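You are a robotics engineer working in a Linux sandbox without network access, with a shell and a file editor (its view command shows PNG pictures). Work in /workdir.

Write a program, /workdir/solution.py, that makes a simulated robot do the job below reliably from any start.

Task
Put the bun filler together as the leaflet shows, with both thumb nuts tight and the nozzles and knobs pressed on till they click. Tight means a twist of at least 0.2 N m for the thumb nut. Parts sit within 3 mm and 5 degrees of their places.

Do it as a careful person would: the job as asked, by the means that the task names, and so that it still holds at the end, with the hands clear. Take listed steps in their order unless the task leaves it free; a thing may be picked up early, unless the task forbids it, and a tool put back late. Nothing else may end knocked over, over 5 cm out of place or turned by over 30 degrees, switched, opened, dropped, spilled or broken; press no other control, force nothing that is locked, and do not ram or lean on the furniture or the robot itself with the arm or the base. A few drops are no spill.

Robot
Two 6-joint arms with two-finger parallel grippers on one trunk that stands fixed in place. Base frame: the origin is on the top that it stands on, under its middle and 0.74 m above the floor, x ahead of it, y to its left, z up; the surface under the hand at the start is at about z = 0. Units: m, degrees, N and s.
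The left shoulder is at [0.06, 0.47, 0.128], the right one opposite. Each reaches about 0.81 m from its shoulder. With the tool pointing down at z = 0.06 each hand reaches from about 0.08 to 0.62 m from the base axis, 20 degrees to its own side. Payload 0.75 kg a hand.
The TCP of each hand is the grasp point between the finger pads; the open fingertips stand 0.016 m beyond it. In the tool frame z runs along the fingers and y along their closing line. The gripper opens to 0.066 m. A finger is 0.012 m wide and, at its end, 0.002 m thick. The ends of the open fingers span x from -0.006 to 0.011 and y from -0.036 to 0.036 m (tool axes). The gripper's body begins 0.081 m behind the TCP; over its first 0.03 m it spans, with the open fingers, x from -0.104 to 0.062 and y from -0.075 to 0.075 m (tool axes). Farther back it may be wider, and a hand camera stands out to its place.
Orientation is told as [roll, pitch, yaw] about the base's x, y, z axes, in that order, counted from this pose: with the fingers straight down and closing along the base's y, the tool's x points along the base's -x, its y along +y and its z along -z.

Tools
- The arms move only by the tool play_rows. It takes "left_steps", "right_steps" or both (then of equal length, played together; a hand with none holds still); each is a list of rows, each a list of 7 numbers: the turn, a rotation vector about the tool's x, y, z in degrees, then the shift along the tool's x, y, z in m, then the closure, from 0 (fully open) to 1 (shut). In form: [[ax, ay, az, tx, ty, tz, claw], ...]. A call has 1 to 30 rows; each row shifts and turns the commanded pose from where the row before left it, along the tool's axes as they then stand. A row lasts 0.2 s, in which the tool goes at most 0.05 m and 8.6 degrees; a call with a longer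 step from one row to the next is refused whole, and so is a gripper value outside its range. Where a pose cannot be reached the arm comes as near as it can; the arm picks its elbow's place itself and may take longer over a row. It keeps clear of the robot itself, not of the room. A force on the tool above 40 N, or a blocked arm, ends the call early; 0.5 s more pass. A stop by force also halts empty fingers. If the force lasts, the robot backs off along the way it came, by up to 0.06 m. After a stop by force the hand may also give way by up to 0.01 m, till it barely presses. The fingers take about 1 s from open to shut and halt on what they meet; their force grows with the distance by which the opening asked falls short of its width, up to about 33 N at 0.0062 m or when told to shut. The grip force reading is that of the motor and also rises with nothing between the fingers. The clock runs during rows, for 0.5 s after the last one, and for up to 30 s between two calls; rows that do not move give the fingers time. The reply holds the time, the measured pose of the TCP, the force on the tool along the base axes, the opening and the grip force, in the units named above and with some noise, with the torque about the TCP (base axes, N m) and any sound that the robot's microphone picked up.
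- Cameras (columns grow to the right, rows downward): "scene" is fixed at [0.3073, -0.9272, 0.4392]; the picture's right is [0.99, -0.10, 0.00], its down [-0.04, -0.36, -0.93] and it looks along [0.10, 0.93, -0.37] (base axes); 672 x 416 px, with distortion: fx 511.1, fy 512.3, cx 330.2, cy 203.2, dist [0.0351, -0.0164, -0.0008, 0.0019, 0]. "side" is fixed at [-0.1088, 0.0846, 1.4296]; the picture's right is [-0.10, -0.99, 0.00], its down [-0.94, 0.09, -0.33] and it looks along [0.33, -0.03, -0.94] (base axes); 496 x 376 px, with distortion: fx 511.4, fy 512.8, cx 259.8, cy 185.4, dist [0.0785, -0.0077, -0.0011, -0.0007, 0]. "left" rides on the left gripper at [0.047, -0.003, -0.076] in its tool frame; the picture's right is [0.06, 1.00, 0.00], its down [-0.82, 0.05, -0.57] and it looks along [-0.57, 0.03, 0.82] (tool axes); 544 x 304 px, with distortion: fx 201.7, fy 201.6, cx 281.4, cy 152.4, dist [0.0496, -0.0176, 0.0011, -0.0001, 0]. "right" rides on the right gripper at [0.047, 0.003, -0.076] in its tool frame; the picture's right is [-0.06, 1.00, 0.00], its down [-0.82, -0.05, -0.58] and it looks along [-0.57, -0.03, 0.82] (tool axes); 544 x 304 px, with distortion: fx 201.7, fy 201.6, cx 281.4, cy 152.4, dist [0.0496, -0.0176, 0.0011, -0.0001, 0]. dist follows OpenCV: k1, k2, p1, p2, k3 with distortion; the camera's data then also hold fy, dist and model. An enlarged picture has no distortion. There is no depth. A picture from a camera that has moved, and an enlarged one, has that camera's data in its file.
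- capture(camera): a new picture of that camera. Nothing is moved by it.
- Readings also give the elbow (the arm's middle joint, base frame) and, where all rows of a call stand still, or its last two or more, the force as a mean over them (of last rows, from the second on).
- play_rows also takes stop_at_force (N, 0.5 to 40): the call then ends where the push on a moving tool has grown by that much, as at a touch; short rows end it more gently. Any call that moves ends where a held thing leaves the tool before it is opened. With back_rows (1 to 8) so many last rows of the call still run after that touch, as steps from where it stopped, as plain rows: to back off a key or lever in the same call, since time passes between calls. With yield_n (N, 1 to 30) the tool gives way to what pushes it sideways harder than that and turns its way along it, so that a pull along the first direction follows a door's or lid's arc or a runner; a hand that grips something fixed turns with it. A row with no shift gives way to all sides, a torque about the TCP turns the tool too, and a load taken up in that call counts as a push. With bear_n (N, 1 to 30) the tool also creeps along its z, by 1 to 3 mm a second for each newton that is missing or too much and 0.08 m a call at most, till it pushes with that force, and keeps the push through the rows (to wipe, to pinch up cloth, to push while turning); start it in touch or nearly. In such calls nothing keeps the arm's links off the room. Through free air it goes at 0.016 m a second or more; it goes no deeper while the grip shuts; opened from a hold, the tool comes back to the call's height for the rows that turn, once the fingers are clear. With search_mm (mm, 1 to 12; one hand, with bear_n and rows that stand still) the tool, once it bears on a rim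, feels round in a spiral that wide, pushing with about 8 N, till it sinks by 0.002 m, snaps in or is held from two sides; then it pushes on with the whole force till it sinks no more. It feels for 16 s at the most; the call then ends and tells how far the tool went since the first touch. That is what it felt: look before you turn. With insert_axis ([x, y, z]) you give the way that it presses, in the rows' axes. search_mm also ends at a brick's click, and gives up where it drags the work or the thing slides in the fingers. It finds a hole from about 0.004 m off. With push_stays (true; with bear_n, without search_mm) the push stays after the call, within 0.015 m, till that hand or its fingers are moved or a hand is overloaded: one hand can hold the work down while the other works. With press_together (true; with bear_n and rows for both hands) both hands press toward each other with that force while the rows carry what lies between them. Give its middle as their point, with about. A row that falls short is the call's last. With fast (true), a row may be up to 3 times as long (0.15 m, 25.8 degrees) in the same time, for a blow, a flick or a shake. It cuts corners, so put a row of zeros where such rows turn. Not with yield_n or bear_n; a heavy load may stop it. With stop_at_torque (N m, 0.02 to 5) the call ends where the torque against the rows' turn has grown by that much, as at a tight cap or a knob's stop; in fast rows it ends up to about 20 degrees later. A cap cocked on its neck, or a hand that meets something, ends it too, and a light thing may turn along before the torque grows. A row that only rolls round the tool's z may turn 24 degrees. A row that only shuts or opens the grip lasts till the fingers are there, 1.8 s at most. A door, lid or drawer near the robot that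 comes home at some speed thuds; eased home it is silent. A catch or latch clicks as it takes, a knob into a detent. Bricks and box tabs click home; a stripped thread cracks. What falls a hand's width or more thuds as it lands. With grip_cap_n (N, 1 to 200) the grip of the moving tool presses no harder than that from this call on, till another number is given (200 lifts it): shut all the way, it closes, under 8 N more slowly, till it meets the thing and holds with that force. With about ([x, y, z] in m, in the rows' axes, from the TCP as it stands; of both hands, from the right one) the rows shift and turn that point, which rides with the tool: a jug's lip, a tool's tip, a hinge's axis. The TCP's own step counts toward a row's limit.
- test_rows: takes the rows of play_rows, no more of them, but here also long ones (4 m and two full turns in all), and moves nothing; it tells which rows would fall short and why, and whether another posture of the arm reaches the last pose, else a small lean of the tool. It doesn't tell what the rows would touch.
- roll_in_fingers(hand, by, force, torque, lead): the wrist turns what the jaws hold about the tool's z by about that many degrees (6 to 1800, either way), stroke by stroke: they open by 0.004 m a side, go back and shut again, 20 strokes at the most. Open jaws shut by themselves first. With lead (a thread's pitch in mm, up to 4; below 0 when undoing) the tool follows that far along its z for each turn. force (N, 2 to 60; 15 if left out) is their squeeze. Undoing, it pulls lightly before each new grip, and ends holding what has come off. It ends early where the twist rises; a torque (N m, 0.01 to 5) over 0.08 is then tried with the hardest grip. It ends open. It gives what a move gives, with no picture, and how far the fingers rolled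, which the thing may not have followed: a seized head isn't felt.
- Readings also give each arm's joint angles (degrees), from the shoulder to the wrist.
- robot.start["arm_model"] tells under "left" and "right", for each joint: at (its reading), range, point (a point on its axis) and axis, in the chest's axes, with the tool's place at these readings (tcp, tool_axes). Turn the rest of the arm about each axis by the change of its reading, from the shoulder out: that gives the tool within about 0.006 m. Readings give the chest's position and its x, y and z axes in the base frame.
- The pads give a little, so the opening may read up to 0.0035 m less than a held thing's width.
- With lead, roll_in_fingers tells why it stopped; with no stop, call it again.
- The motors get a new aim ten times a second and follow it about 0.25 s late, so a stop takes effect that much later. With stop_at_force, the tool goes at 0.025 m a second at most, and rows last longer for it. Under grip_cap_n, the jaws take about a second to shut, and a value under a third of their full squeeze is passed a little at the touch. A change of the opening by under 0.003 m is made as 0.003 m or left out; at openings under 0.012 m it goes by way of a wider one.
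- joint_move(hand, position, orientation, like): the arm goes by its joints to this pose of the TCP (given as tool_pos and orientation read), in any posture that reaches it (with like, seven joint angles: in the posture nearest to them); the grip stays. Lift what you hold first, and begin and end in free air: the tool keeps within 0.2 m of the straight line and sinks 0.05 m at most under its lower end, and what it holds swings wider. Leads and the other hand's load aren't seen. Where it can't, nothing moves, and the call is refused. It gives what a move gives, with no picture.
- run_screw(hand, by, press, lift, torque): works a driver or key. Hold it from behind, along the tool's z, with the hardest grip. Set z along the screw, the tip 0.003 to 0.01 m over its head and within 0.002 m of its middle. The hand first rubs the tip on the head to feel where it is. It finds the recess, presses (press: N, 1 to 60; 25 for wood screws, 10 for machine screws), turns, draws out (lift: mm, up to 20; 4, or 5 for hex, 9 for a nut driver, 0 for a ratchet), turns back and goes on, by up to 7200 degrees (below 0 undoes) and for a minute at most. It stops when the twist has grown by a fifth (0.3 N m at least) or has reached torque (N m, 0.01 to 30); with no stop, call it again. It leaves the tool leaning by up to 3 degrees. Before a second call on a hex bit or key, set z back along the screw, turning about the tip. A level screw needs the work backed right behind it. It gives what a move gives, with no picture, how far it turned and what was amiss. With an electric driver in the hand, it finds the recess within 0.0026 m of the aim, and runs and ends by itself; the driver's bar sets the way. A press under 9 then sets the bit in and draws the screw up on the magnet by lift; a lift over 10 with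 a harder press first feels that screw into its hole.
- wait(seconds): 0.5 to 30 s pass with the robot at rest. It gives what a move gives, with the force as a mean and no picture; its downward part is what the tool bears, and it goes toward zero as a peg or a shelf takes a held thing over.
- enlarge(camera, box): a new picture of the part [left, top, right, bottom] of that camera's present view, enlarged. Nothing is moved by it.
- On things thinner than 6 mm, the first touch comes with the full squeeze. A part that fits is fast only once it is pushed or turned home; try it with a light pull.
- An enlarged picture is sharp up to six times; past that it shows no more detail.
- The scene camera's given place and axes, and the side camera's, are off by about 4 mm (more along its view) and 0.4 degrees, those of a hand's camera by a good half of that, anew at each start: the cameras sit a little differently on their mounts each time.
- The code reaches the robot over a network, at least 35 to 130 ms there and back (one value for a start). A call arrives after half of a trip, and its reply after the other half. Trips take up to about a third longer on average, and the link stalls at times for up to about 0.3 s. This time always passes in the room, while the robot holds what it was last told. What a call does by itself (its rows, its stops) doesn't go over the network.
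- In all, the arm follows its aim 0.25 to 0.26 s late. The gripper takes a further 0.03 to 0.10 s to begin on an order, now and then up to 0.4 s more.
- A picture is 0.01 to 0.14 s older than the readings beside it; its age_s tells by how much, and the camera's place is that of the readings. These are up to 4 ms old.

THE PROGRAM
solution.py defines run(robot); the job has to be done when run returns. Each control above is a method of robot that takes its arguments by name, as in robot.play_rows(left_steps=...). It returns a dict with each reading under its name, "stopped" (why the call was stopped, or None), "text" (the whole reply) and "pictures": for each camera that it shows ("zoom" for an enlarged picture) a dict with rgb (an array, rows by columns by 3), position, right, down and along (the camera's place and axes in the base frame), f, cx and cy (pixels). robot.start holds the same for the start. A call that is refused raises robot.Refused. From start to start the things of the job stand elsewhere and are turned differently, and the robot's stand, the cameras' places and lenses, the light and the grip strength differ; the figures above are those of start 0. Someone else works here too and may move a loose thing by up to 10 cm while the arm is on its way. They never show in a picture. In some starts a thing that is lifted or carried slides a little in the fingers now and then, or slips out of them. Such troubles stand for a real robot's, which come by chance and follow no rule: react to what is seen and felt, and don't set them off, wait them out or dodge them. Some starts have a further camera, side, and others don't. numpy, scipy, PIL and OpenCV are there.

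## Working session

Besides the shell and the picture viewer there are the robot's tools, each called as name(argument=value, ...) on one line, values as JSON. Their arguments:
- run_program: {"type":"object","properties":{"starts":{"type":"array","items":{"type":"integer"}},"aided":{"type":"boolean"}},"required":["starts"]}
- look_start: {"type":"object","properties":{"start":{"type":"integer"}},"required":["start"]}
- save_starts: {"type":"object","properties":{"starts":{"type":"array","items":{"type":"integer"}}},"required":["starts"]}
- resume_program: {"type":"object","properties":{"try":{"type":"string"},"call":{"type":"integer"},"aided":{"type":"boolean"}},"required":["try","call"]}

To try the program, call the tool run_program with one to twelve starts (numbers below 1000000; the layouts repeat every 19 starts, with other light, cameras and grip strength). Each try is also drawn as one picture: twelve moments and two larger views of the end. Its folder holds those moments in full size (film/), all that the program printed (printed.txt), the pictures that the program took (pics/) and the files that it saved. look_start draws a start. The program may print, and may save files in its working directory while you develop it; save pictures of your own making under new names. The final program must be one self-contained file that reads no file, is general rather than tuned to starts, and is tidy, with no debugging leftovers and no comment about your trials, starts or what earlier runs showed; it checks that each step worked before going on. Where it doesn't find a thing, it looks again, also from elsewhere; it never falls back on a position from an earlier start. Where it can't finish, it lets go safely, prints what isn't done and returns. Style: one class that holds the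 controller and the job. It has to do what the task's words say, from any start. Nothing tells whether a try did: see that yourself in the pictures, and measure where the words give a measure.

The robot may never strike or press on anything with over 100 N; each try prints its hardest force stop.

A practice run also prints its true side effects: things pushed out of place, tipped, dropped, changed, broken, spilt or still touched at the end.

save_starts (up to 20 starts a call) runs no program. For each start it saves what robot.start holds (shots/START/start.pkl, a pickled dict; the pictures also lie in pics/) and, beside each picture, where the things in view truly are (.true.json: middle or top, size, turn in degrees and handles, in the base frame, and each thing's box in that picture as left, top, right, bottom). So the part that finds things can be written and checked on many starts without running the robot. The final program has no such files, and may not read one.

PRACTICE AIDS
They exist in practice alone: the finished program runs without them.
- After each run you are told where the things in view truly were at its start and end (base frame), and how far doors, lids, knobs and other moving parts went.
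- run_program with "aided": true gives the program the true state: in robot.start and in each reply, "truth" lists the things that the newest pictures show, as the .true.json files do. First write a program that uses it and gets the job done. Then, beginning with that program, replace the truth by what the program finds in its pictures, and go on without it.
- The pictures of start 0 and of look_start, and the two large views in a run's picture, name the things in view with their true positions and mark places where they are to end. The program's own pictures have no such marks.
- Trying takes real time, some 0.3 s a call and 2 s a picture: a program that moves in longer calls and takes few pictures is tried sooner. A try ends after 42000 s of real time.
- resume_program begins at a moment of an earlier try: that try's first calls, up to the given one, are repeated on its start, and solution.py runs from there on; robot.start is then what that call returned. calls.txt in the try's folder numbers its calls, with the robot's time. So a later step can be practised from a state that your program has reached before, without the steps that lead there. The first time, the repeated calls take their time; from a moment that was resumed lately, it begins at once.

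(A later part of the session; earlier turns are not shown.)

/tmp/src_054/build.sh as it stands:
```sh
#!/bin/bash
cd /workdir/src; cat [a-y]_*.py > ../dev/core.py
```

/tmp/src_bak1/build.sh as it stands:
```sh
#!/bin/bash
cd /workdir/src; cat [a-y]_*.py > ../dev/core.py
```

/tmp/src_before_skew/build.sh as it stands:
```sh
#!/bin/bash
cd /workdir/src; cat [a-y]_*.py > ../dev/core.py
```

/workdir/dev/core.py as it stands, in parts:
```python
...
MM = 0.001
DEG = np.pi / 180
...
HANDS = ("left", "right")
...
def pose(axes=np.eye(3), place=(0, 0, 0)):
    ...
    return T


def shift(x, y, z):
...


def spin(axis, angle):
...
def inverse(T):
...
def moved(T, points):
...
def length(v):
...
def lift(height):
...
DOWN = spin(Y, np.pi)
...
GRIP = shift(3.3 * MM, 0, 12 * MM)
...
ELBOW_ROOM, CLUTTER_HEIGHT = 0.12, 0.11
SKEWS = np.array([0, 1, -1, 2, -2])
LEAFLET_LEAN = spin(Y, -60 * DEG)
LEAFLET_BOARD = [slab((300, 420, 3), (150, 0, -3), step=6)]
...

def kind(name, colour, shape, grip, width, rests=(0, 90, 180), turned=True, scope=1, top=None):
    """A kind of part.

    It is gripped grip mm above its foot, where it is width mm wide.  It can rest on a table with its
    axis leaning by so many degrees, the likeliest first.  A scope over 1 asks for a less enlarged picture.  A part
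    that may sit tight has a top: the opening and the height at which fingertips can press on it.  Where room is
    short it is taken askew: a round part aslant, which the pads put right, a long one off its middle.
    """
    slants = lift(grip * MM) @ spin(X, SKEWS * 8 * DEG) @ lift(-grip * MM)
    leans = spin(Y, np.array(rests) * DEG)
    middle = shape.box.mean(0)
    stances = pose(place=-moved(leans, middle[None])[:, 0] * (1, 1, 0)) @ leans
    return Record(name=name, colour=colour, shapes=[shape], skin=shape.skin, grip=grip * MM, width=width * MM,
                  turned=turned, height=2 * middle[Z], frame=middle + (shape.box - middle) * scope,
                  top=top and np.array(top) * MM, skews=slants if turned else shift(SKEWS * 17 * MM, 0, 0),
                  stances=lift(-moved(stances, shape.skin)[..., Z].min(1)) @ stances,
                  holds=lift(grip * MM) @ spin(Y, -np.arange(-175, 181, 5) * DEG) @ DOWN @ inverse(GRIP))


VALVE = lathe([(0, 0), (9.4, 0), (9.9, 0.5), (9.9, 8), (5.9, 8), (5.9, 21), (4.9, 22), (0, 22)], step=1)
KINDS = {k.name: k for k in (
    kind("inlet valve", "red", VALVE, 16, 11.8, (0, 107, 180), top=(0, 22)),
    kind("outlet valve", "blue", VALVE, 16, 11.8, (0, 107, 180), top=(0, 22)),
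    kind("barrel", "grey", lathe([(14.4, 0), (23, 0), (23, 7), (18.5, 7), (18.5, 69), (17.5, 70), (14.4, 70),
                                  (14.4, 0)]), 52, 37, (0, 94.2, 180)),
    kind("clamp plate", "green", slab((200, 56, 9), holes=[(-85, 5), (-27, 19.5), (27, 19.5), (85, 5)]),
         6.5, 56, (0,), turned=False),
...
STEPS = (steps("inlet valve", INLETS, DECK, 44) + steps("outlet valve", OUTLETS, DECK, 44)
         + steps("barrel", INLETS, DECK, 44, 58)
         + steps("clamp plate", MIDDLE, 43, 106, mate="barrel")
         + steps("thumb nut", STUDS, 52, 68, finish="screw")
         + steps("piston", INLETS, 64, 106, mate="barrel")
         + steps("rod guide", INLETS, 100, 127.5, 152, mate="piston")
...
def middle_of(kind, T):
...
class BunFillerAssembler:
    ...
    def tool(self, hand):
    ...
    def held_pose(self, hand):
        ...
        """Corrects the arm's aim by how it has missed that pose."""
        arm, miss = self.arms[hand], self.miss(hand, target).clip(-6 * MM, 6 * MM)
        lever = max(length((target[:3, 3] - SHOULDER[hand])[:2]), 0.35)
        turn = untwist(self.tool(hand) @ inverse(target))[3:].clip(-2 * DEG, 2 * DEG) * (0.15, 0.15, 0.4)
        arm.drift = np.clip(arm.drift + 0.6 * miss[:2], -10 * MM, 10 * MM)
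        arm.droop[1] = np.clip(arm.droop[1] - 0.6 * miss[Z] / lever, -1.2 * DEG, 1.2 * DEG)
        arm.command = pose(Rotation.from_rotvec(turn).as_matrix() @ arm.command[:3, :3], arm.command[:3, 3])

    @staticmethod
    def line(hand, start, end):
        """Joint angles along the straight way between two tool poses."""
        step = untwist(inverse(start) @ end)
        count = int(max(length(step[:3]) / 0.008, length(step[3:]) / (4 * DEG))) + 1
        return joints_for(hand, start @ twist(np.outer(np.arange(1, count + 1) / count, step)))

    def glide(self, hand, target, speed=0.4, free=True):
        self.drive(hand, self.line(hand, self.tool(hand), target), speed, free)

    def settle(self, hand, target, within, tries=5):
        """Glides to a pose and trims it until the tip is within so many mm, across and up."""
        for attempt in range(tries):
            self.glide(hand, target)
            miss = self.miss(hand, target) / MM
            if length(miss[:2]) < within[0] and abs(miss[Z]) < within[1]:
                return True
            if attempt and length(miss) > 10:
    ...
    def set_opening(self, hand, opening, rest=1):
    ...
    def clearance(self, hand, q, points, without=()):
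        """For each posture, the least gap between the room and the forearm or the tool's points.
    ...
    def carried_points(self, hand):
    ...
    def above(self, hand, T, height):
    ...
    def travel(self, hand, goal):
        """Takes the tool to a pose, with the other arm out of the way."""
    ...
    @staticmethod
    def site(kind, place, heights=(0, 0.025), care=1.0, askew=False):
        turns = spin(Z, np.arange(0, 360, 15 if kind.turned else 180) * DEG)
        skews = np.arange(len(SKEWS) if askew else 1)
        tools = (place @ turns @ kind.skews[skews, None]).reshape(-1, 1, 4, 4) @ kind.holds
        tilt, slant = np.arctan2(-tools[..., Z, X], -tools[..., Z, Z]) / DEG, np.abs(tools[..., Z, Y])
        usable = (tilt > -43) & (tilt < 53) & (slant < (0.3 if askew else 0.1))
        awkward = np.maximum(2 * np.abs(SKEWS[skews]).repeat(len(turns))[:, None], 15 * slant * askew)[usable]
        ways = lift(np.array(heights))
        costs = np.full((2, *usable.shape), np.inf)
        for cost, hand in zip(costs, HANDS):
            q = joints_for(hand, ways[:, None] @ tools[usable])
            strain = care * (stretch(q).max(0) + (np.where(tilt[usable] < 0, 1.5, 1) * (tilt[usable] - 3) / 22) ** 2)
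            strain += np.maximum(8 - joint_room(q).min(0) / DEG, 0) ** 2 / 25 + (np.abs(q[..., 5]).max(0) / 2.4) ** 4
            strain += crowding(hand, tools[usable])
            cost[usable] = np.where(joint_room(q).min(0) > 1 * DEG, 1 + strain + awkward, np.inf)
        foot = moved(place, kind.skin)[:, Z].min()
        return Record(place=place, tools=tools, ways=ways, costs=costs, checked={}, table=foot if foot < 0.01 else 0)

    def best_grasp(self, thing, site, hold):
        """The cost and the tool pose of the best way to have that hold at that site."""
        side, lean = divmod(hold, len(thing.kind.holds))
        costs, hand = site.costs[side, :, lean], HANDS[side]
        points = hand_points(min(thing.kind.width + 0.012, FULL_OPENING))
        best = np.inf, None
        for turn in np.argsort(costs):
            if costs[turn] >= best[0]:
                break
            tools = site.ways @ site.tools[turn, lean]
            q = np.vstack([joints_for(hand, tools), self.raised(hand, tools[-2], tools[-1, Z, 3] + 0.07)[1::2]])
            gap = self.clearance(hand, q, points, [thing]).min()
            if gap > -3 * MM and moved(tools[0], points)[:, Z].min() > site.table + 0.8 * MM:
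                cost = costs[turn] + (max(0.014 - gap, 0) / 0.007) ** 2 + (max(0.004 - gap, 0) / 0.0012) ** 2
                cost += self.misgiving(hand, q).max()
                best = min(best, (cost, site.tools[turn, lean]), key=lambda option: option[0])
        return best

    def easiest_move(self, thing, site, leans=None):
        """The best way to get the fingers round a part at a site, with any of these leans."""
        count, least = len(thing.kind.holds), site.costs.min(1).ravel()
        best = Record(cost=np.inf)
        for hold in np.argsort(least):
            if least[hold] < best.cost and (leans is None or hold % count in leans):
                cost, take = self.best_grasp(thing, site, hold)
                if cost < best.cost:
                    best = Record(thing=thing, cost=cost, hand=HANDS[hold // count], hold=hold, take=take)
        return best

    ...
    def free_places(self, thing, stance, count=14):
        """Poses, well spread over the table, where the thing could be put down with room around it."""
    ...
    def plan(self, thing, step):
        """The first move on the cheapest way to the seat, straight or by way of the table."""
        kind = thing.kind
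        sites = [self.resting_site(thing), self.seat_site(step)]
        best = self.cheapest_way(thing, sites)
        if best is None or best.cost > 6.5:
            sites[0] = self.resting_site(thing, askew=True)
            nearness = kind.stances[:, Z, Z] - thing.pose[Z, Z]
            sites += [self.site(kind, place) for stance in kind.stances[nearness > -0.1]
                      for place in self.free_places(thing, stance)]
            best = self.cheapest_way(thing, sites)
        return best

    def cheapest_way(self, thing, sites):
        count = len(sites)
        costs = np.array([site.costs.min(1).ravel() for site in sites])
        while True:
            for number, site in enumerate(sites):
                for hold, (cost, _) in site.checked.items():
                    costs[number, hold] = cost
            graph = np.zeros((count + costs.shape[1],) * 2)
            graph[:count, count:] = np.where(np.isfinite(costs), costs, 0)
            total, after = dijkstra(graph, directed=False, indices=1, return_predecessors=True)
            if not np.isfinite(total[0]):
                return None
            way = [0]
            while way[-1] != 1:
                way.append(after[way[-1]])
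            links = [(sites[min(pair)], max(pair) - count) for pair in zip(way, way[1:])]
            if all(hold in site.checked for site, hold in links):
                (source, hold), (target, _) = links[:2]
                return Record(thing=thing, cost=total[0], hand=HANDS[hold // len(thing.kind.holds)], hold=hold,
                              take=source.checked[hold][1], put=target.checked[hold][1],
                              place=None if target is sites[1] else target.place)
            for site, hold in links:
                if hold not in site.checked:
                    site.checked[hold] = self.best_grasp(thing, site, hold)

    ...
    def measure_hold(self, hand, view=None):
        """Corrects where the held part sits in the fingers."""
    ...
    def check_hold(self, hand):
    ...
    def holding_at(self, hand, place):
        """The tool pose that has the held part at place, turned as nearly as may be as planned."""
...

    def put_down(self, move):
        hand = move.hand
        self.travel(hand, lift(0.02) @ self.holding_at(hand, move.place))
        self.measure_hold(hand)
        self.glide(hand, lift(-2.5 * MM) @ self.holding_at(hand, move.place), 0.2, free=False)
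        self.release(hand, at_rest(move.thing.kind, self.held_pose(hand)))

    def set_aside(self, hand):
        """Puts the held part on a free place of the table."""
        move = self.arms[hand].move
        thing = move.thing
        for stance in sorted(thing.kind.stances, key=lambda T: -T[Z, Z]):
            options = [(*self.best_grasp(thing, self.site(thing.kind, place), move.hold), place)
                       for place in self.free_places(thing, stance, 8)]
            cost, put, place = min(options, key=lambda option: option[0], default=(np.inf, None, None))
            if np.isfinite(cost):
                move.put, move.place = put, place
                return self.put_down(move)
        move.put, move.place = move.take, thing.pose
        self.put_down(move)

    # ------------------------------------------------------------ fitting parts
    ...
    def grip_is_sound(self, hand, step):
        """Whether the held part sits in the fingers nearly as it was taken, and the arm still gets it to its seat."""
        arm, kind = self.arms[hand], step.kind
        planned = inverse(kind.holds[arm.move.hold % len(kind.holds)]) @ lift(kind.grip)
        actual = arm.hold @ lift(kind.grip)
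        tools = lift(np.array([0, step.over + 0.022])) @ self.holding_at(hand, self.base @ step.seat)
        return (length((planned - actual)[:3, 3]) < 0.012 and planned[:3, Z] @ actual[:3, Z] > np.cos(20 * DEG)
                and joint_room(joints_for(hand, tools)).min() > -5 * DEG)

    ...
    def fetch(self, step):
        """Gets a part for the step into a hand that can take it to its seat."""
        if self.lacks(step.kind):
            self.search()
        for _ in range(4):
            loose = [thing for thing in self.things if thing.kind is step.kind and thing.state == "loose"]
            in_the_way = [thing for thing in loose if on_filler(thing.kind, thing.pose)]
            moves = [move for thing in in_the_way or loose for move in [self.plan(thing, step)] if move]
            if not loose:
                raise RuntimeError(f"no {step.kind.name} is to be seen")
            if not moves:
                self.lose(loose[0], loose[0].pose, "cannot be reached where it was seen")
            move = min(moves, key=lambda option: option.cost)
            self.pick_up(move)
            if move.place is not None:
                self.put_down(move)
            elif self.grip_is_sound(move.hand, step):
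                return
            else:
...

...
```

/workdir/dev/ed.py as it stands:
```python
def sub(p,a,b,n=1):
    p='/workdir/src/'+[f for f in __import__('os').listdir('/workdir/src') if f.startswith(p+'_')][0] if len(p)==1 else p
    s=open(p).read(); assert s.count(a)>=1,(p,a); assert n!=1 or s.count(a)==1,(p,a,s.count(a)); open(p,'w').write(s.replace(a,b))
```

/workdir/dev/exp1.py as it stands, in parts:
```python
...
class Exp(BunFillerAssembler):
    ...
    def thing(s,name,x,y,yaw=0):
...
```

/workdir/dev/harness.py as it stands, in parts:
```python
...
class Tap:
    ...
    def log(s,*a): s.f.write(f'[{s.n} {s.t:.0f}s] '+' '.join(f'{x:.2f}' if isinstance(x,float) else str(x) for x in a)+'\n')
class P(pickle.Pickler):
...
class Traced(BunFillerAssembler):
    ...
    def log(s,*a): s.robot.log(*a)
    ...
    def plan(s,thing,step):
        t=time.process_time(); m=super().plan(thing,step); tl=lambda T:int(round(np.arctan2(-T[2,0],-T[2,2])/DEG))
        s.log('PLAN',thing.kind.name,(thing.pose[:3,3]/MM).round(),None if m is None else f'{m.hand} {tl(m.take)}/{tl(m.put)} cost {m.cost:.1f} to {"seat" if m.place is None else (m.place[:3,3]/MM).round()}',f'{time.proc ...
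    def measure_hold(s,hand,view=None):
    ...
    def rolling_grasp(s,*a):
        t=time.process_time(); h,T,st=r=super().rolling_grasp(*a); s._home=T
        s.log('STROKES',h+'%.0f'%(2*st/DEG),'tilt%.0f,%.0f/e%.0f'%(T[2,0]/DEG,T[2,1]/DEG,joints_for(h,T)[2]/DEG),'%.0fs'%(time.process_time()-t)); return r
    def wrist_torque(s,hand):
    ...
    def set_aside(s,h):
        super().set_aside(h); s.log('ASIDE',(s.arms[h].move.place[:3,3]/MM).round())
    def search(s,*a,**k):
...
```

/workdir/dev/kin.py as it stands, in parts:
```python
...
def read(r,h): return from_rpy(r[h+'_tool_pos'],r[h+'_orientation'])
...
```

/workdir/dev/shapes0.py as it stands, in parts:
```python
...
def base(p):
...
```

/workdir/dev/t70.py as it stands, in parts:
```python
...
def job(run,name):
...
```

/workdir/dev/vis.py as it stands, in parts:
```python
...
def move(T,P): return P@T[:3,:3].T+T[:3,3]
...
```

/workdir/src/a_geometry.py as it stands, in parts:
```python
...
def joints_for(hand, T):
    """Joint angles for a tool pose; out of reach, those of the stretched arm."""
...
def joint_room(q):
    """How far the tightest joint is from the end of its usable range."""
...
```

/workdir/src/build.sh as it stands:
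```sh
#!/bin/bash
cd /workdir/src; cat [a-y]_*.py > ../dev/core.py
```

```bash
cd /workdir; cat > /tmp/e.py <<'E'
from ed import sub
s=open('/workdir/src/b_parts.py').read()
a=s.index('def kind('); b=s.index('VALVE = ')
s=s[:a]+'''def kind(name, colour, shape, grip, width, rests=(0, 90, 180), turned=True, scope=1, top=None):
    """A kind of part.

    It is gripped grip mm above its foot, where it is width mm wide.  It can rest on a table with its
    axis leaning by so many degrees, the likeliest first.  A scope over 1 asks for a less enlarged picture.  A part
    that may sit tight has a top: the opening and the height at which fingertips can press on it.  Where room is
    short it is taken askew: a round part aslant, which the pads put right, a long one off its middle.  Where the
    hand cannot tilt far enough to stand it up, it lands leaning, by half of what would topple it.
    """
    def resting(degrees):
        leans = spin(Y, np.array(degrees) * DEG)
        return lift(-moved(leans, shape.skin)[..., Z].min(1)) @ leans

    middle, stances = shape.box.mean(0), resting(rests)
    slants = lift(grip * MM) @ spin(X, SKEWS * 8 * DEG) @ lift(-grip * MM)
    holds = lift(grip * MM) @ spin(Y, -HOLD_ANGLES * DEG) @ DOWN @ inverse(GRIP)
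    sway = turned * min(np.arctan2(shape.skin[shape.skin[:, Z] < MM, X].max(), 0.9 * middle[Z]) / DEG / 2, 22)
    sways = (HOLD_ANGLES - HOLD_ANGLES.clip(-35, 45)).clip(-sway, sway) * (HOLD_ANGLES != HOLD_ANGLES.clip(*TILTS))
    return Record(name=name, colour=colour, shapes=[shape], skin=shape.skin, grip=grip * MM, width=width * MM,
                  turned=turned, height=2 * middle[Z], frame=middle + (shape.box - middle) * scope,
                  top=top and np.array(top) * MM, skews=slants if turned else shift(SKEWS * 17 * MM, 0, 0),
                  stances=pose(place=-moved(stances, middle[None])[:, 0] * (1, 1, 0)) @ stances,
                  holds=holds, landings=resting(sways) @ holds)


'''+s[b:]
s=s.replace('SKEWS = np.array([0, 1, -1, 2, -2])\n','SKEWS, HOLD_ANGLES, TILTS = np.array([0, 1, -1, 2, -2]), np.arange(-175, 181, 5), (-43, 53)\n')
open('/workdir/src/b_parts.py','w').write(s)
sub('g','''    def site(kind, place, heights=(0, 0.025), care=1.0, askew=False):''','''    def site(kind, place, heights=(0, 0.025), care=1.0, askew=False, landing=False):''')
sub('g','''        tools = (place @ turns @ kind.skews[skews, None]).reshape(-1, 1, 4, 4) @ kind.holds
''','''        holds = kind.landings if landing and place[Z, Z] > 0.99 else kind.holds
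        tools = (place @ turns @ kind.skews[skews, None]).reshape(-1, 1, 4, 4) @ holds
''')
sub('g','''        usable = (tilt > -43) & (tilt < 53) & (slant < (0.3 if askew else 0.1))
        awkward = np.maximum(2 * np.abs(SKEWS[skews]).repeat(len(turns))[:, None], 15 * slant * askew)[usable]
''','''        usable = (tilt == tilt.clip(*TILTS)) & (slant < (0.3 if askew else 0.1))
        awkward = np.maximum(2 * np.abs(SKEWS[skews]).repeat(len(turns))[:, None], 15 * slant * askew)
        awkward = (awkward + 6 * (length((holds - kind.holds)[:, :3, Z]) > 0.01))[usable]
''')
sub('g','''            sites += [self.site(kind, place) for stance in''','''            sites += [self.site(kind, place, landing=True) for stance in''')
sub('g','''                return Record(thing=thing, cost=total[0], hand=HANDS[hold // len(thing.kind.holds)], hold=hold,
                              take=source.checked[hold][1], put=target.checked[hold][1],
                              place=None if target is sites[1] else target.place)
''','''                return Record(thing=thing, cost=total[0], hand=HANDS[hold // len(HOLD_ANGLES)], hold=hold,
                              take=source.checked[hold][1], put=target.checked[hold][1], direct=target is sites[1])
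''')
sub('g','''        side, lean = divmod(hold, len(thing.kind.holds))''','''        side, lean = divmod(hold, len(HOLD_ANGLES))''')
sub('g','''        count, least = len(thing.kind.holds), site''','''        count, least = len(HOLD_ANGLES), site''')
sub('h','''    def put_down(self, move):
        hand = move.hand
        self.travel(hand, lift(0.02) @ self.holding_at(hand, move.place))
        self.measure_hold(hand)
        self.glide(hand, lift(-2.5 * MM) @ self.holding_at(hand, move.place), 0.2, free=False)
''','''    @staticmethod
    def planned_hold(move):
        return inverse(move.thing.kind.holds[move.hold % len(HOLD_ANGLES)])

    def put_down(self, move, place=None):
        hand, place = move.hand, move.put @ self.planned_hold(move) if place is None else place
        self.travel(hand, lift(0.02) @ self.holding_at(hand, place))
        self.measure_hold(hand)
        self.glide(hand, lift(-2.5 * MM) @ self.holding_at(hand, place), 0.2, free=False)
''')
sub('h','''            options = [(*self.best_grasp(thing, self.site(thing.kind, place), move.hold), place)
                       for place in self.free_places(thing, stance, 8)]
            cost, put, place = min(options, key=lambda option: option[0], default=(np.inf, None, None))
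            if np.isfinite(cost):
                move.put, move.place = put, place
                return self.put_down(move)
        move.put, move.place = move.take, thing.pose
        self.put_down(move)
''','''            options = [self.best_grasp(thing, self.site(thing.kind, place, landing=True), move.hold)
                       for place in self.free_places(thing, stance, 8)]
            cost, move.put = min(options, key=lambda option: option[0], default=(np.inf, None))
            if np.isfinite(cost):
                return self.put_down(move)
        move.put = move.take
        self.put_down(move, thing.pose)
''')
sub('h','''        planned = inverse(kind.holds[arm.move.hold % len(kind.holds)]) @ lift(kind.grip)
        actual = arm.hold @ lift(kind.grip)
''','''        planned, actual = self.planned_hold(arm.move) @ lift(kind.grip), arm.hold @ lift(kind.grip)
''')
sub('h','''            if move.place is not None:
''','''            if not move.direct:
''')
sub('/workdir/dev/harness.py','''to {"seat" if m.place is None else (m.place[:3,3]/MM).round()}''','''h{HOLD_ANGLES[m.hold%72]} to {"seat" if m.direct else ((m.put@s.planned_hold(m))[:3,3]/MM).round()}''')
sub('/workdir/dev/harness.py','''(s.arms[h].move.place[:3,3]/MM)''','''(s.arms[h].move.put[:3,3]/MM)''')
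E
PYTHONPATH=dev:$PYTHONPATH python /tmp/e.py && bash src/build.sh; awk 'length>120' dev/core.py; grep -n "\.place" dev/core.py
cat > dev/t73.py <<'E'
from t70 import *
j=job('054_start395','search'); j.log=lambda *a:None
import importlib.util
sp=importlib.util.spec_from_file_location('old','/tmp/core_old.py'); old=importlib.util.module_from_spec(sp); sp.loader.exec_module(old)
for k in KINDS.values(): print(k.name,np.abs(k.stances-old.KINDS[k.name].stances).max().round(5),np.abs(k.landings-k.holds)[HOLD_ANGLES==0].max().round(5),(np.arccos((k.landings@inverse(k.holds))[:,2,2].min())/DEG).round())
tl=lambda T:int(round(np.arctan2(-T[2,0],-T[2,2])/DEG))
keep=[t for t in j.things if t.kind.name in('barrel','lid','clamp plate')]
for name in ['inlet valve','barrel','thumb nut','piston','rod guide','knob','nozzle'][int(sys.argv[1])::2]:
    k=KINDS[name]; step=[s for s in STEPS if s.kind is k][0]
    for st in k.stances[1:]:
        out=[]; t=time.time()
        for hd in range(0,360,60):
            th=Record(kind=k,pose=shift(.26,-.22,0)@spin(Z,hd*DEG)@st,state='loose'); j.things=keep+[th]
            m=j.plan(th,step); out.append('None' if m is None else f'{m.hand[0]}{tl(m.take)}/{tl(m.put)}h{HOLD_ANGLES[m.hold%72]}:{m.cost:.0f}')
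        print(name,round(np.arccos(st[2,2])/DEG),*out,f'{time.time()-t:.0f}s',flush=True)
E
cd dev; export OMP_NUM_THREADS=1 OPENBLAS_NUM_THREADS=1; (timeout 550 python t73.py 0 > /tmp/n0.txt & timeout 550 python t73.py 1 > /tmp/n1.txt; wait); cat /tmp/n0.txt; tail -n +12 /tmp/n1.txt
```

```text
1681:        touch = inverse(site.place) @ lift(height + 4 * MM - kind.grip) @ move.take
1682:        proud = thing.pose[Z, 3] - site.place[Z, 3]
1684:        self.travel(hand, self.above(hand, site.place @ touch, kind.height - height + proud + 0.025))
1779:            error = self.placement(self.hand, thing, step)
inlet valve 0.0 0.0 22.0
outlet valve 0.0 0.0 22.0
barrel 0.0 0.0 17.0
clamp plate 0.0 0.0 0.0
thumb nut 0.0 0.0 20.0
piston 0.0 0.0 8.0
rod guide 0.0 0.0 22.0
push bar 0.0 0.0 0.0
knob 0.0 0.0 22.0
nozzle 0.0 0.0 14.0
lid 0.0 0.0 22.0
inlet valve 107 r3/3h110:26 r3/3h110:26 r-37/48h70:24 r-37/48h70:24 r2/2h-105:26 r-37/48h70:24 4s
inlet valve 180 None None None None None None 61s
thumb nut 60 r-20/40h40:9 r-20/40h40:9 r-20/40h40:9 r-20/40h40:9 r-25/35h35:11 r-20/40h40:9 2s
thumb nut 90 r-5/25h85:12 r-5/25h85:12 r-5/25h85:12 r20/-10h-70:12 r20/-10h-70:12 r-5/25h85:12 3s
thumb nut 180 None None None None None None 18s
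rod guide 90 r-20/48h70:18 r-20/48h70:18 r-40/50h50:18 r-40/50h50:18 r5/5h-85:20 r-40/50h50:18 2s
rod guide 180 None None None None None None 32s
nozzle 0 r5/5h5:2 r5/5h5:2 r5/5h5:2 r5/5h5:2 r5/5h5:2 r5/5h5:2 0s
nozzle 110 r-5/15h105:20 r-5/15h105:20 r-5/15h105:20 r15/-5h-95:20 r15/-5h-95:20 r-5/15h105:20 3s
barrel 94 r-29/48h65:20 r-29/48h65:20 r-29/48h65:20 r-29/48h65:20 r4/4h-90:21 r-29/48h65:20 2s
barrel 180 l50/-36h-130:33 l50/-36h-130:33 l50/-36h-130:33 l50/-36h-130:33 l50/-36h-130:33 l50/-36h-130:33 2s
piston 98 r2/2h100:26 r2/2h100:26 l53/-37h-45:24 r-38/52h60:24 r3/3h-95:26 r-38/52h60:24 2s
knob 90 r-20/48h70:18 r-20/48h70:18 r-20/48h70:18 r-20/48h70:18 r5/5h-85:20 r-20/48h70:18 2s
knob 180 l50/-40h-130:33 l50/-40h-130:33 l50/-40h-130:33 l50/-40h-130:33 l50/-40h-130:33 l50/-40h-130:33 2s
```

```bash
cd /workdir; cat > /tmp/e.py <<'E'
from ed import sub
sub('g','''        tools = (place @ turns @ kind.skews[skews, None]).reshape(-1, 1, 4, 4) @ holds
''','''        foot = moved(place, kind.skin)[:, Z].min()
        rise = max(foot + FINGER_ROOM - (place @ lift(kind.grip))[Z, 3], 0) * (place[Z, Z] < 0.9)
        tools = (lift(rise) @ place @ turns @ kind.skews[skews, None]).reshape(-1, 1, 4, 4) @ holds
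''')
sub('g','''        foot = moved(place, kind.skin)[:, Z].min()
        return Record(place''','''        return Record(place''')
sub('b','ELBOW_ROOM, CLUTTER_HEIGHT = 0.12, 0.11','ELBOW_ROOM, FINGER_ROOM, CLUTTER_HEIGHT = 0.12, 0.008, 0.11')
E
PYTHONPATH=dev:$PYTHONPATH python /tmp/e.py && bash src/build.sh
cd dev; export OMP_NUM_THREADS=1 OPENBLAS_NUM_THREADS=1; (timeout 550 python t73.py 0 > /tmp/n0.txt & timeout 550 python t73.py 1 > /tmp/n1.txt; wait); tail -n +12 /tmp/n0.txt; tail -n +12 /tmp/n1.txt; cd ..; ./lg 058 580 | grep -A60 "DROPPED barrel \[341" | grep -v "SPOT\|PRINT S" | head -20
```

```text
inlet valve 107 r3/3h110:26 r3/3h110:26 r-37/48h70:24 r-37/48h70:24 r2/2h-105:26 r-37/48h70:24 4s
inlet valve 180 l50/-23h-130:33 l50/-23h-130:33 l50/-23h-130:33 l50/-23h-130:33 l50/-23h-130:33 l50/-23h-130:33 5s
thumb nut 60 r-20/40h40:9 r-20/40h40:9 r-20/40h40:9 r-20/40h40:9 r-25/35h35:11 r-20/40h40:9 2s
thumb nut 90 r-5/25h85:12 r-5/25h85:12 r-5/25h85:12 r20/-10h-70:12 r20/-10h-70:12 r-5/25h85:12 4s
thumb nut 180 l50/-40h-130:28 l50/-40h-130:28 l50/-40h-130:28 l50/-40h-130:28 l50/-40h-130:28 l50/-40h-130:28 5s
rod guide 90 r-20/48h70:18 r-20/48h70:18 r-40/50h50:18 r-40/50h50:18 r5/5h-85:20 r-40/50h50:18 2s
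rod guide 180 l50/-40h-130:33 l50/-40h-130:33 l50/-40h-130:33 l50/-40h-130:33 l50/-40h-130:33 l50/-40h-130:33 3s
nozzle 0 r5/5h5:2 r5/5h5:2 r5/5h5:2 r5/5h5:2 r5/5h5:2 r5/5h5:2 0s
nozzle 110 r-5/15h105:20 r-5/15h105:20 r-5/15h105:20 r15/-5h-95:20 r15/-5h-95:20 r-5/15h105:20 3s
barrel 94 r-29/48h65:20 r-29/48h65:20 r-29/48h65:20 r-29/48h65:20 r4/4h-90:21 r-29/48h65:20 2s
barrel 180 l50/-36h-130:33 l50/-36h-130:33 l50/-36h-130:33 l50/-36h-130:33 l50/-36h-130:33 l50/-36h-130:33 2s
piston 98 r2/2h100:26 r2/2h100:26 l53/-37h-45:24 r-38/52h60:24 r3/3h-95:26 r-38/52h60:24 2s
knob 90 r-20/48h70:18 r-20/48h70:18 r-20/48h70:18 r-20/48h70:18 r5/5h-85:20 r-20/48h70:18 2s
knob 180 l50/-40h-130:33 l50/-40h-130:33 l50/-40h-130:33 l50/-40h-130:33 l50/-40h-130:33 l50/-40h-130:33 2s
[355 524s] PRINT DROPPED barrel [341. 284. 252.]
[356 526s] TEXT ['heard: thud, thud, thud, thud'] ['heard']
[358 528s] STEP 5 barrel
[481 749s] MISSING ['barrel']
[483 755s] STEP 5 barrel
[595 966s] MISSING ['barrel']
[597 971s] STEP 5 barrel
```

```bash
cd /workdir; cat > dev/dropper.py <<'E'
from harness import *
class Dropper(Traced):
    """Practice only: lets go of parts once, low over the table, and tilted."""
    chance=.6
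    def carry_out(s,step):
        i=[x is step for x in STEPS].index(True); d=s.__dict__.setdefault('_tried',set())
        s._drop=False
        if i not in d:
            d.add(i); s._r=np.random.default_rng(i+int(abs(s.base[0,3])*1e6))
            s._drop=s._r.random()<s.chance
        super().carry_out(step)
    def pick_up(s,m):
        super().pick_up(m)
        if not getattr(s,'_drop',False): return
        s._drop=False; hand=m.hand; a=s.arms[hand]; thing=a.held; k=thing.kind
        up=s._r.uniform(0.0,0.03); T=lift(up)@s.tool(hand)
        if k.turned and k.name!='lid':
            most=30 if k.height>.06 else 50
            c=[T@GRIP@spin(Y,sg*e*DEG)@inverse(GRIP) for e in (most,most-10,most-20) for sg in s._r.permutation([1,-1])]
            c=[x for x in c if joint_room(joints_for(hand,x))>3*DEG and s.clearance(hand,s.line(hand,s.tool(hand),x),s.carried_points(hand)).min()>.012]
            T=c[0] if c else T
        s.glide(hand,T); P=s.held_pose(hand)
        a.held=None; s.set_opening(hand,k.width+.014,3)
        s.log('PRINT DROPPED',k.name,(P[:3,3]/MM).round(),'tilt%.0f'%(np.arccos(P[2,2])/DEG))
        s.glide(hand,s.above(hand,s.tool(hand),.04)); s.set_opening(hand,0,3); a.held=thing; s.check_hold(hand)
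    def search(s,*a,**k):
        n=len(s.things); super().search(*a,**k)
        if n>5:
            for t in s.things[n:]: s.log('PRINT FOUND',t.kind.name,(middle_of(t.kind,t.pose)/MM).round(),'tilt%.0f'%(np.arccos(np.clip(t.pose[2,2],-1,1))/DEG))
    def persist(s,action,*a):
        core.ATTEMPTS=7; return super().persist(action,*a)
E
```

```text
(no output)
```

run_program(starts=[572,575,578,583])

```text
start 572: the program ran to its end; ended at 2784 s after 1909 calls; force stops 0; side effects: none; picture: runs/059_start572/film.png
truly, at the start (base frame, m): filler base middle [0.444, -0.091, 0.076], turned 84.0 degrees; inlet valve middle [0.361, 0.19, 0.011], turned -115.0 degrees; outlet valve middle [0.227, -0.109, 0.011], turned -44.0 degrees; pump barrel middle [0.322, -0.034, 0.035], turned 90.0 degrees; piston middle [0.378, -0.299, 0.044], turned -159.0 degrees; rod guide middle [0.153, -0.201, 0.008], turned 134.0 degrees; inlet valve middle [0.316, -0.152, 0.011], turned -35.0 degrees; outlet valve middle [0.433, -0.369, 0.011], turned -27.0 degrees; pump barrel middle [0.14, 0.161, 0.035], turned 97.0 degrees; piston middle [0.267, -0.182, 0.044], turned 15.0 degrees; rod guide middle [0.552, -0.323, 0.008], turned 123.0 degrees; clamp plate middle [0.225, 0.343, 0.005], turned -46.0 degrees; push bar middle [0.436, 0.22, 0.007], turned 98.0 degrees; hopper lid middle [0.558, 0.269, 0.018], turned -29.0 degrees; thumb nut middle [0.285, -0.393, 0.011], turned -58.0 degrees; nozzle middle [0.122, -0.311, 0.018], turned -147.0 degrees
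truly, at the end (base frame, m): filler base middle [0.444, -0.091, 0.076], turned 84.0 degrees; inlet valve middle [0.436, -0.002, 0.047], turned -119.0 degrees; outlet valve middle [0.485, -0.062, 0.047], turned -79.0 degrees; pump barrel middle [0.429, -0.057, 0.071], turned 84.0 degrees; piston middle [0.429, -0.057, 0.108], turned -137.0 degrees; rod guide middle [0.429, -0.057, 0.108], turned 114.0 degrees; inlet valve middle [0.431, -0.055, 0.047], turned -100.0 degrees; pump barrel middle [0.435, -0.003, 0.071], turned 119.0 degrees; piston middle [0.435, -0.003, 0.108], turned 5.0 degrees; rod guide middle [0.434, -0.003, 0.108], turned 175.0 degrees; clamp plate middle [0.432, -0.03, 0.048], turned -96.0 degrees; push bar middle [0.431, -0.031, 0.135], turned -96.0 degrees; hopper lid middle [0.558, 0.269, 0.018], turned -29.0 degrees; thumb nut middle [0.442, 0.055, 0.063], turned -137.0 degrees; nozzle middle [0.122, -0.311, 0.018], turned -147.0 degrees; thumb nut middle [0.424, -0.114, 0.063], turned 134.0 degrees
Setback: the inlet valve is not between the fingers
Setback: the barrel is not between the fingers
Setback: the clamp plate is not between the fingers
Setback: the thumb nut is not between the fingers
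Setback: the thumb nut is not between the fingers
Setback: the piston is not between the fingers
Setback: the rod guide is not between the fingers
Setback: the rod guide is not between the fingers
Setback: the push bar is not between the fingers
Setback: the knob is not between the fingers
Setback: the knob does not go in
Setback: the knob does not go in
Setback: the knob does not go in
Setback: the knob does not go in
Setback: the knob does not go in
Setback: the knob has shifted too far in the fingers
FAILED 14

start 575: the program ran to its end; ended at 2725 s after 1654 calls; force stops 0; side effects: none; picture: runs/059_start575/film.png
truly, at the start (base frame, m): filler base middle [0.38, -0.033, 0.076], turned -94.0 degrees; inlet valve middle [0.154, 0.005, 0.011], turned -145.0 degrees; outlet valve middle [0.378, 0.269, 0.011], turned 176.0 degrees; pump barrel middle [0.268, 0.364, 0.035], turned -159.0 degrees; piston middle [0.48, -0.294, 0.044], turned 78.0 degrees; rod guide middle [0.497, -0.156, 0.008], turned 106.0 degrees; inlet valve middle [0.186, 0.052, 0.011], turned 104.0 degrees; outlet valve middle [0.256, 0.091, 0.011], turned 81.0 degrees; pump barrel middle [0.354, 0.196, 0.035], turned -122.0 degrees; piston middle [0.402, -0.389, 0.044], turned 156.0 degrees; rod guide middle [0.495, -0.418, 0.008], turned 90.0 degrees; clamp plate middle [0.142, 0.208, 0.005], turned -124.0 degrees; push bar middle [0.412, 0.349, 0.007], turned 78.0 degrees; hopper lid middle [0.617, 0.266, 0.018], turned 71.0 degrees; thumb nut middle [0.304, -0.37, 0.011], turned -21.0 degrees; nozzle middle [0.251, -0.194, 0.018], turned 25.0 degrees
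truly, at the end (base frame, m): filler base middle [0.38, -0.033, 0.076], turned -94.0 degrees; inlet valve middle [0.393, -0.121, 0.047], turned -135.0 degrees; outlet valve middle [0.336, -0.117, 0.047], turned 117.0 degrees; pump barrel middle [0.395, -0.066, 0.071], turned 166.0 degrees; piston middle [0.543, -0.276, 0.038], turned 82.0 degrees; rod guide middle [0.497, -0.156, 0.008], turned 106.0 degrees; inlet valve middle [0.396, -0.067, 0.047], turned 25.0 degrees; outlet valve middle [0.339, -0.064, 0.047], turned 78.0 degrees; pump barrel middle [0.392, -0.12, 0.071], turned 73.0 degrees; piston middle [0.395, -0.067, 0.108], turned -159.0 degrees; rod guide middle [0.495, -0.418, 0.008], turned 90.0 degrees; clamp plate middle [0.394, -0.093, 0.048], turned -93.0 degrees; push bar middle [0.412, 0.349, 0.007], turned 78.0 degrees; hopper lid middle [0.617, 0.266, 0.018], turned 71.0 degrees; thumb nut middle [0.388, -0.179, 0.063], turned 135.0 degrees; nozzle middle [0.251, -0.194, 0.018], turned 25.0 degrees
Setback: the inlet valve is not between the fingers
Setback: the inlet valve is not between the fingers
Setback: the barrel is not between the fingers
Setback: the barrel is not where it was
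Setback: the barrel is not between the fingers
Setback: the clamp plate is not between the fingers
Setback: the clamp plate is not between the fingers
Setback: the thumb nut is not between the fingers
Setback: the right hand does not get to its place
Setback: the piston is not between the fingers
Setback: no piston is to be seen
Setback: no piston is to be seen
Setback: no piston is to be seen
Setback: no piston is to be seen
Setback: no piston is to be seen
Setback: no piston is to be seen
FAILED 10

start 578: the program ran to its end; ended at 3188 s after 1964 calls; force stops 0; side effects: none; picture: runs/059_start578/film.png
truly, at the start (base frame, m): filler base middle [0.379, -0.04, 0.076], turned -89.0 degrees; inlet valve middle [0.492, 0.069, 0.011], turned -17.0 degrees; outlet valve middle [0.201, -0.121, 0.011], turned 171.0 degrees; pump barrel middle [0.512, 0.365, 0.035], turned -136.0 degrees; piston middle [0.483, -0.286, 0.044], turned 58.0 degrees; rod guide middle [0.251, -0.056, 0.008], turned -27.0 degrees; inlet valve middle [0.322, 0.217, 0.011], turned 60.0 degrees; outlet valve middle [0.254, 0.054, 0.011], turned 158.0 degrees; pump barrel middle [0.367, 0.378, 0.035], turned 77.0 degrees; piston middle [0.62, -0.378, 0.044], turned -43.0 degrees; rod guide middle [0.12, -0.156, 0.008], turned -126.0 degrees; clamp plate middle [0.192, 0.289, 0.005], turned 67.0 degrees; push bar middle [0.442, 0.217, 0.007], turned 128.0 degrees; hopper lid middle [0.606, 0.205, 0.018], turned -113.0 degrees; thumb nut middle [0.297, -0.459, 0.011], turned 20.0 degrees; nozzle middle [0.401, -0.272, 0.018], turned -41.0 degrees
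truly, at the end (base frame, m): filler base middle [0.379, -0.04, 0.076], turned -89.0 degrees; inlet valve middle [0.397, -0.072, 0.047], turned -41.0 degrees; outlet valve middle [0.341, -0.073, 0.047], turned 147.0 degrees; pump barrel middle [0.397, -0.127, 0.071], turned 148.0 degrees; piston middle [0.396, -0.073, 0.108], turned 77.0 degrees; rod guide middle [0.397, -0.127, 0.108], turned 179.0 degrees; inlet valve middle [0.398, -0.126, 0.047], turned -15.0 degrees; outlet valve middle [0.341, -0.128, 0.047], turned 144.0 degrees; pump barrel middle [0.396, -0.073, 0.071], turned -13.0 degrees; piston middle [0.397, -0.127, 0.108], turned -34.0 degrees; rod guide middle [0.396, -0.073, 0.108], turned -135.0 degrees; clamp plate middle [0.398, -0.101, 0.048], turned 91.0 degrees; push bar middle [0.396, -0.101, 0.135], turned 91.0 degrees; hopper lid middle [0.382, 0.072, 0.161], turned -128.0 degrees; thumb nut middle [0.396, -0.015, 0.063], turned 100.0 degrees; nozzle middle [0.341, -0.074, 0.07], turned -148.0 degrees
Setback: the inlet valve is not between the fingers
Setback: the inlet valve is not where it was
Setback: the inlet valve is not between the fingers
Setback: the inlet valve is not what the fingers closed on
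Setback: the inlet valve is not what the fingers closed on
Setback: the inlet valve is not what the fingers closed on
Setback: the inlet valve is not what the fingers closed on
Setback: the outlet valve is not between the fingers
Setback: the barrel is not between the fingers
Setback: the thumb nut is not between the fingers
Setback: no thumb nut is to be seen
Setback: no thumb nut is to be seen
Setback: the thumb nut does not go in
Setback: the piston is not between the fingers
Setback: the rod guide is not between the fingers
Setback: the rod guide is not between the fingers
Setback: the push bar is not between the fingers
Setback: the knob is not between the fingers

start 583: the program ran to its end; ended at 714 s after 408 calls; force stops 0; side effects: none; picture: runs/059_start583/film.png
truly, at the start (base frame, m): filler base middle [0.397, -0.03, 0.076], turned -90.0 degrees; inlet valve middle [0.196, -0.104, 0.011], turned -8.0 degrees; outlet valve middle [0.51, 0.083, 0.011], turned -29.0 degrees; pump barrel middle [0.284, 0.148, 0.035], turned 13.0 degrees; piston middle [0.259, -0.422, 0.044], turned -91.0 degrees; rod guide middle [0.375, -0.239, 0.008], turned -113.0 degrees; inlet valve middle [0.505, -0.023, 0.011], turned 68.0 degrees; outlet valve middle [0.286, 0.055, 0.011], turned -4.0 degrees; pump barrel middle [0.339, 0.405, 0.035], turned 24.0 degrees; piston middle [0.445, -0.33, 0.044], turned 29.0 degrees; rod guide middle [0.196, -0.233, 0.008], turned -50.0 degrees; clamp plate middle [0.193, 0.262, 0.005], turned -154.0 degrees; push bar middle [0.432, 0.389, 0.007], turned 83.0 degrees; hopper lid middle [0.566, 0.262, 0.018], turned 34.0 degrees; thumb nut middle [0.22, -0.166, 0.011], turned -115.0 degrees; nozzle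 middle [0.276, -0.085, 0.018], turned 152.0 degrees
truly, at the end (base frame, m): 
Setback: the inlet valve is not between the fingers
Setback: the outlet valve is not between the fingers
Setback: the outlet valve is not what the fingers closed on
Setback: the outlet valve is not what the fingers closed on
Setback: the outlet valve is not what the fingers closed on
Setback: the outlet valve is not what the fingers closed on
Setback: the outlet valve is not what the fingers closed on
Setback: the outlet valve is not what the fingers closed on
Setback: the outlet valve is not what the fingers closed on
FAILED 3
```

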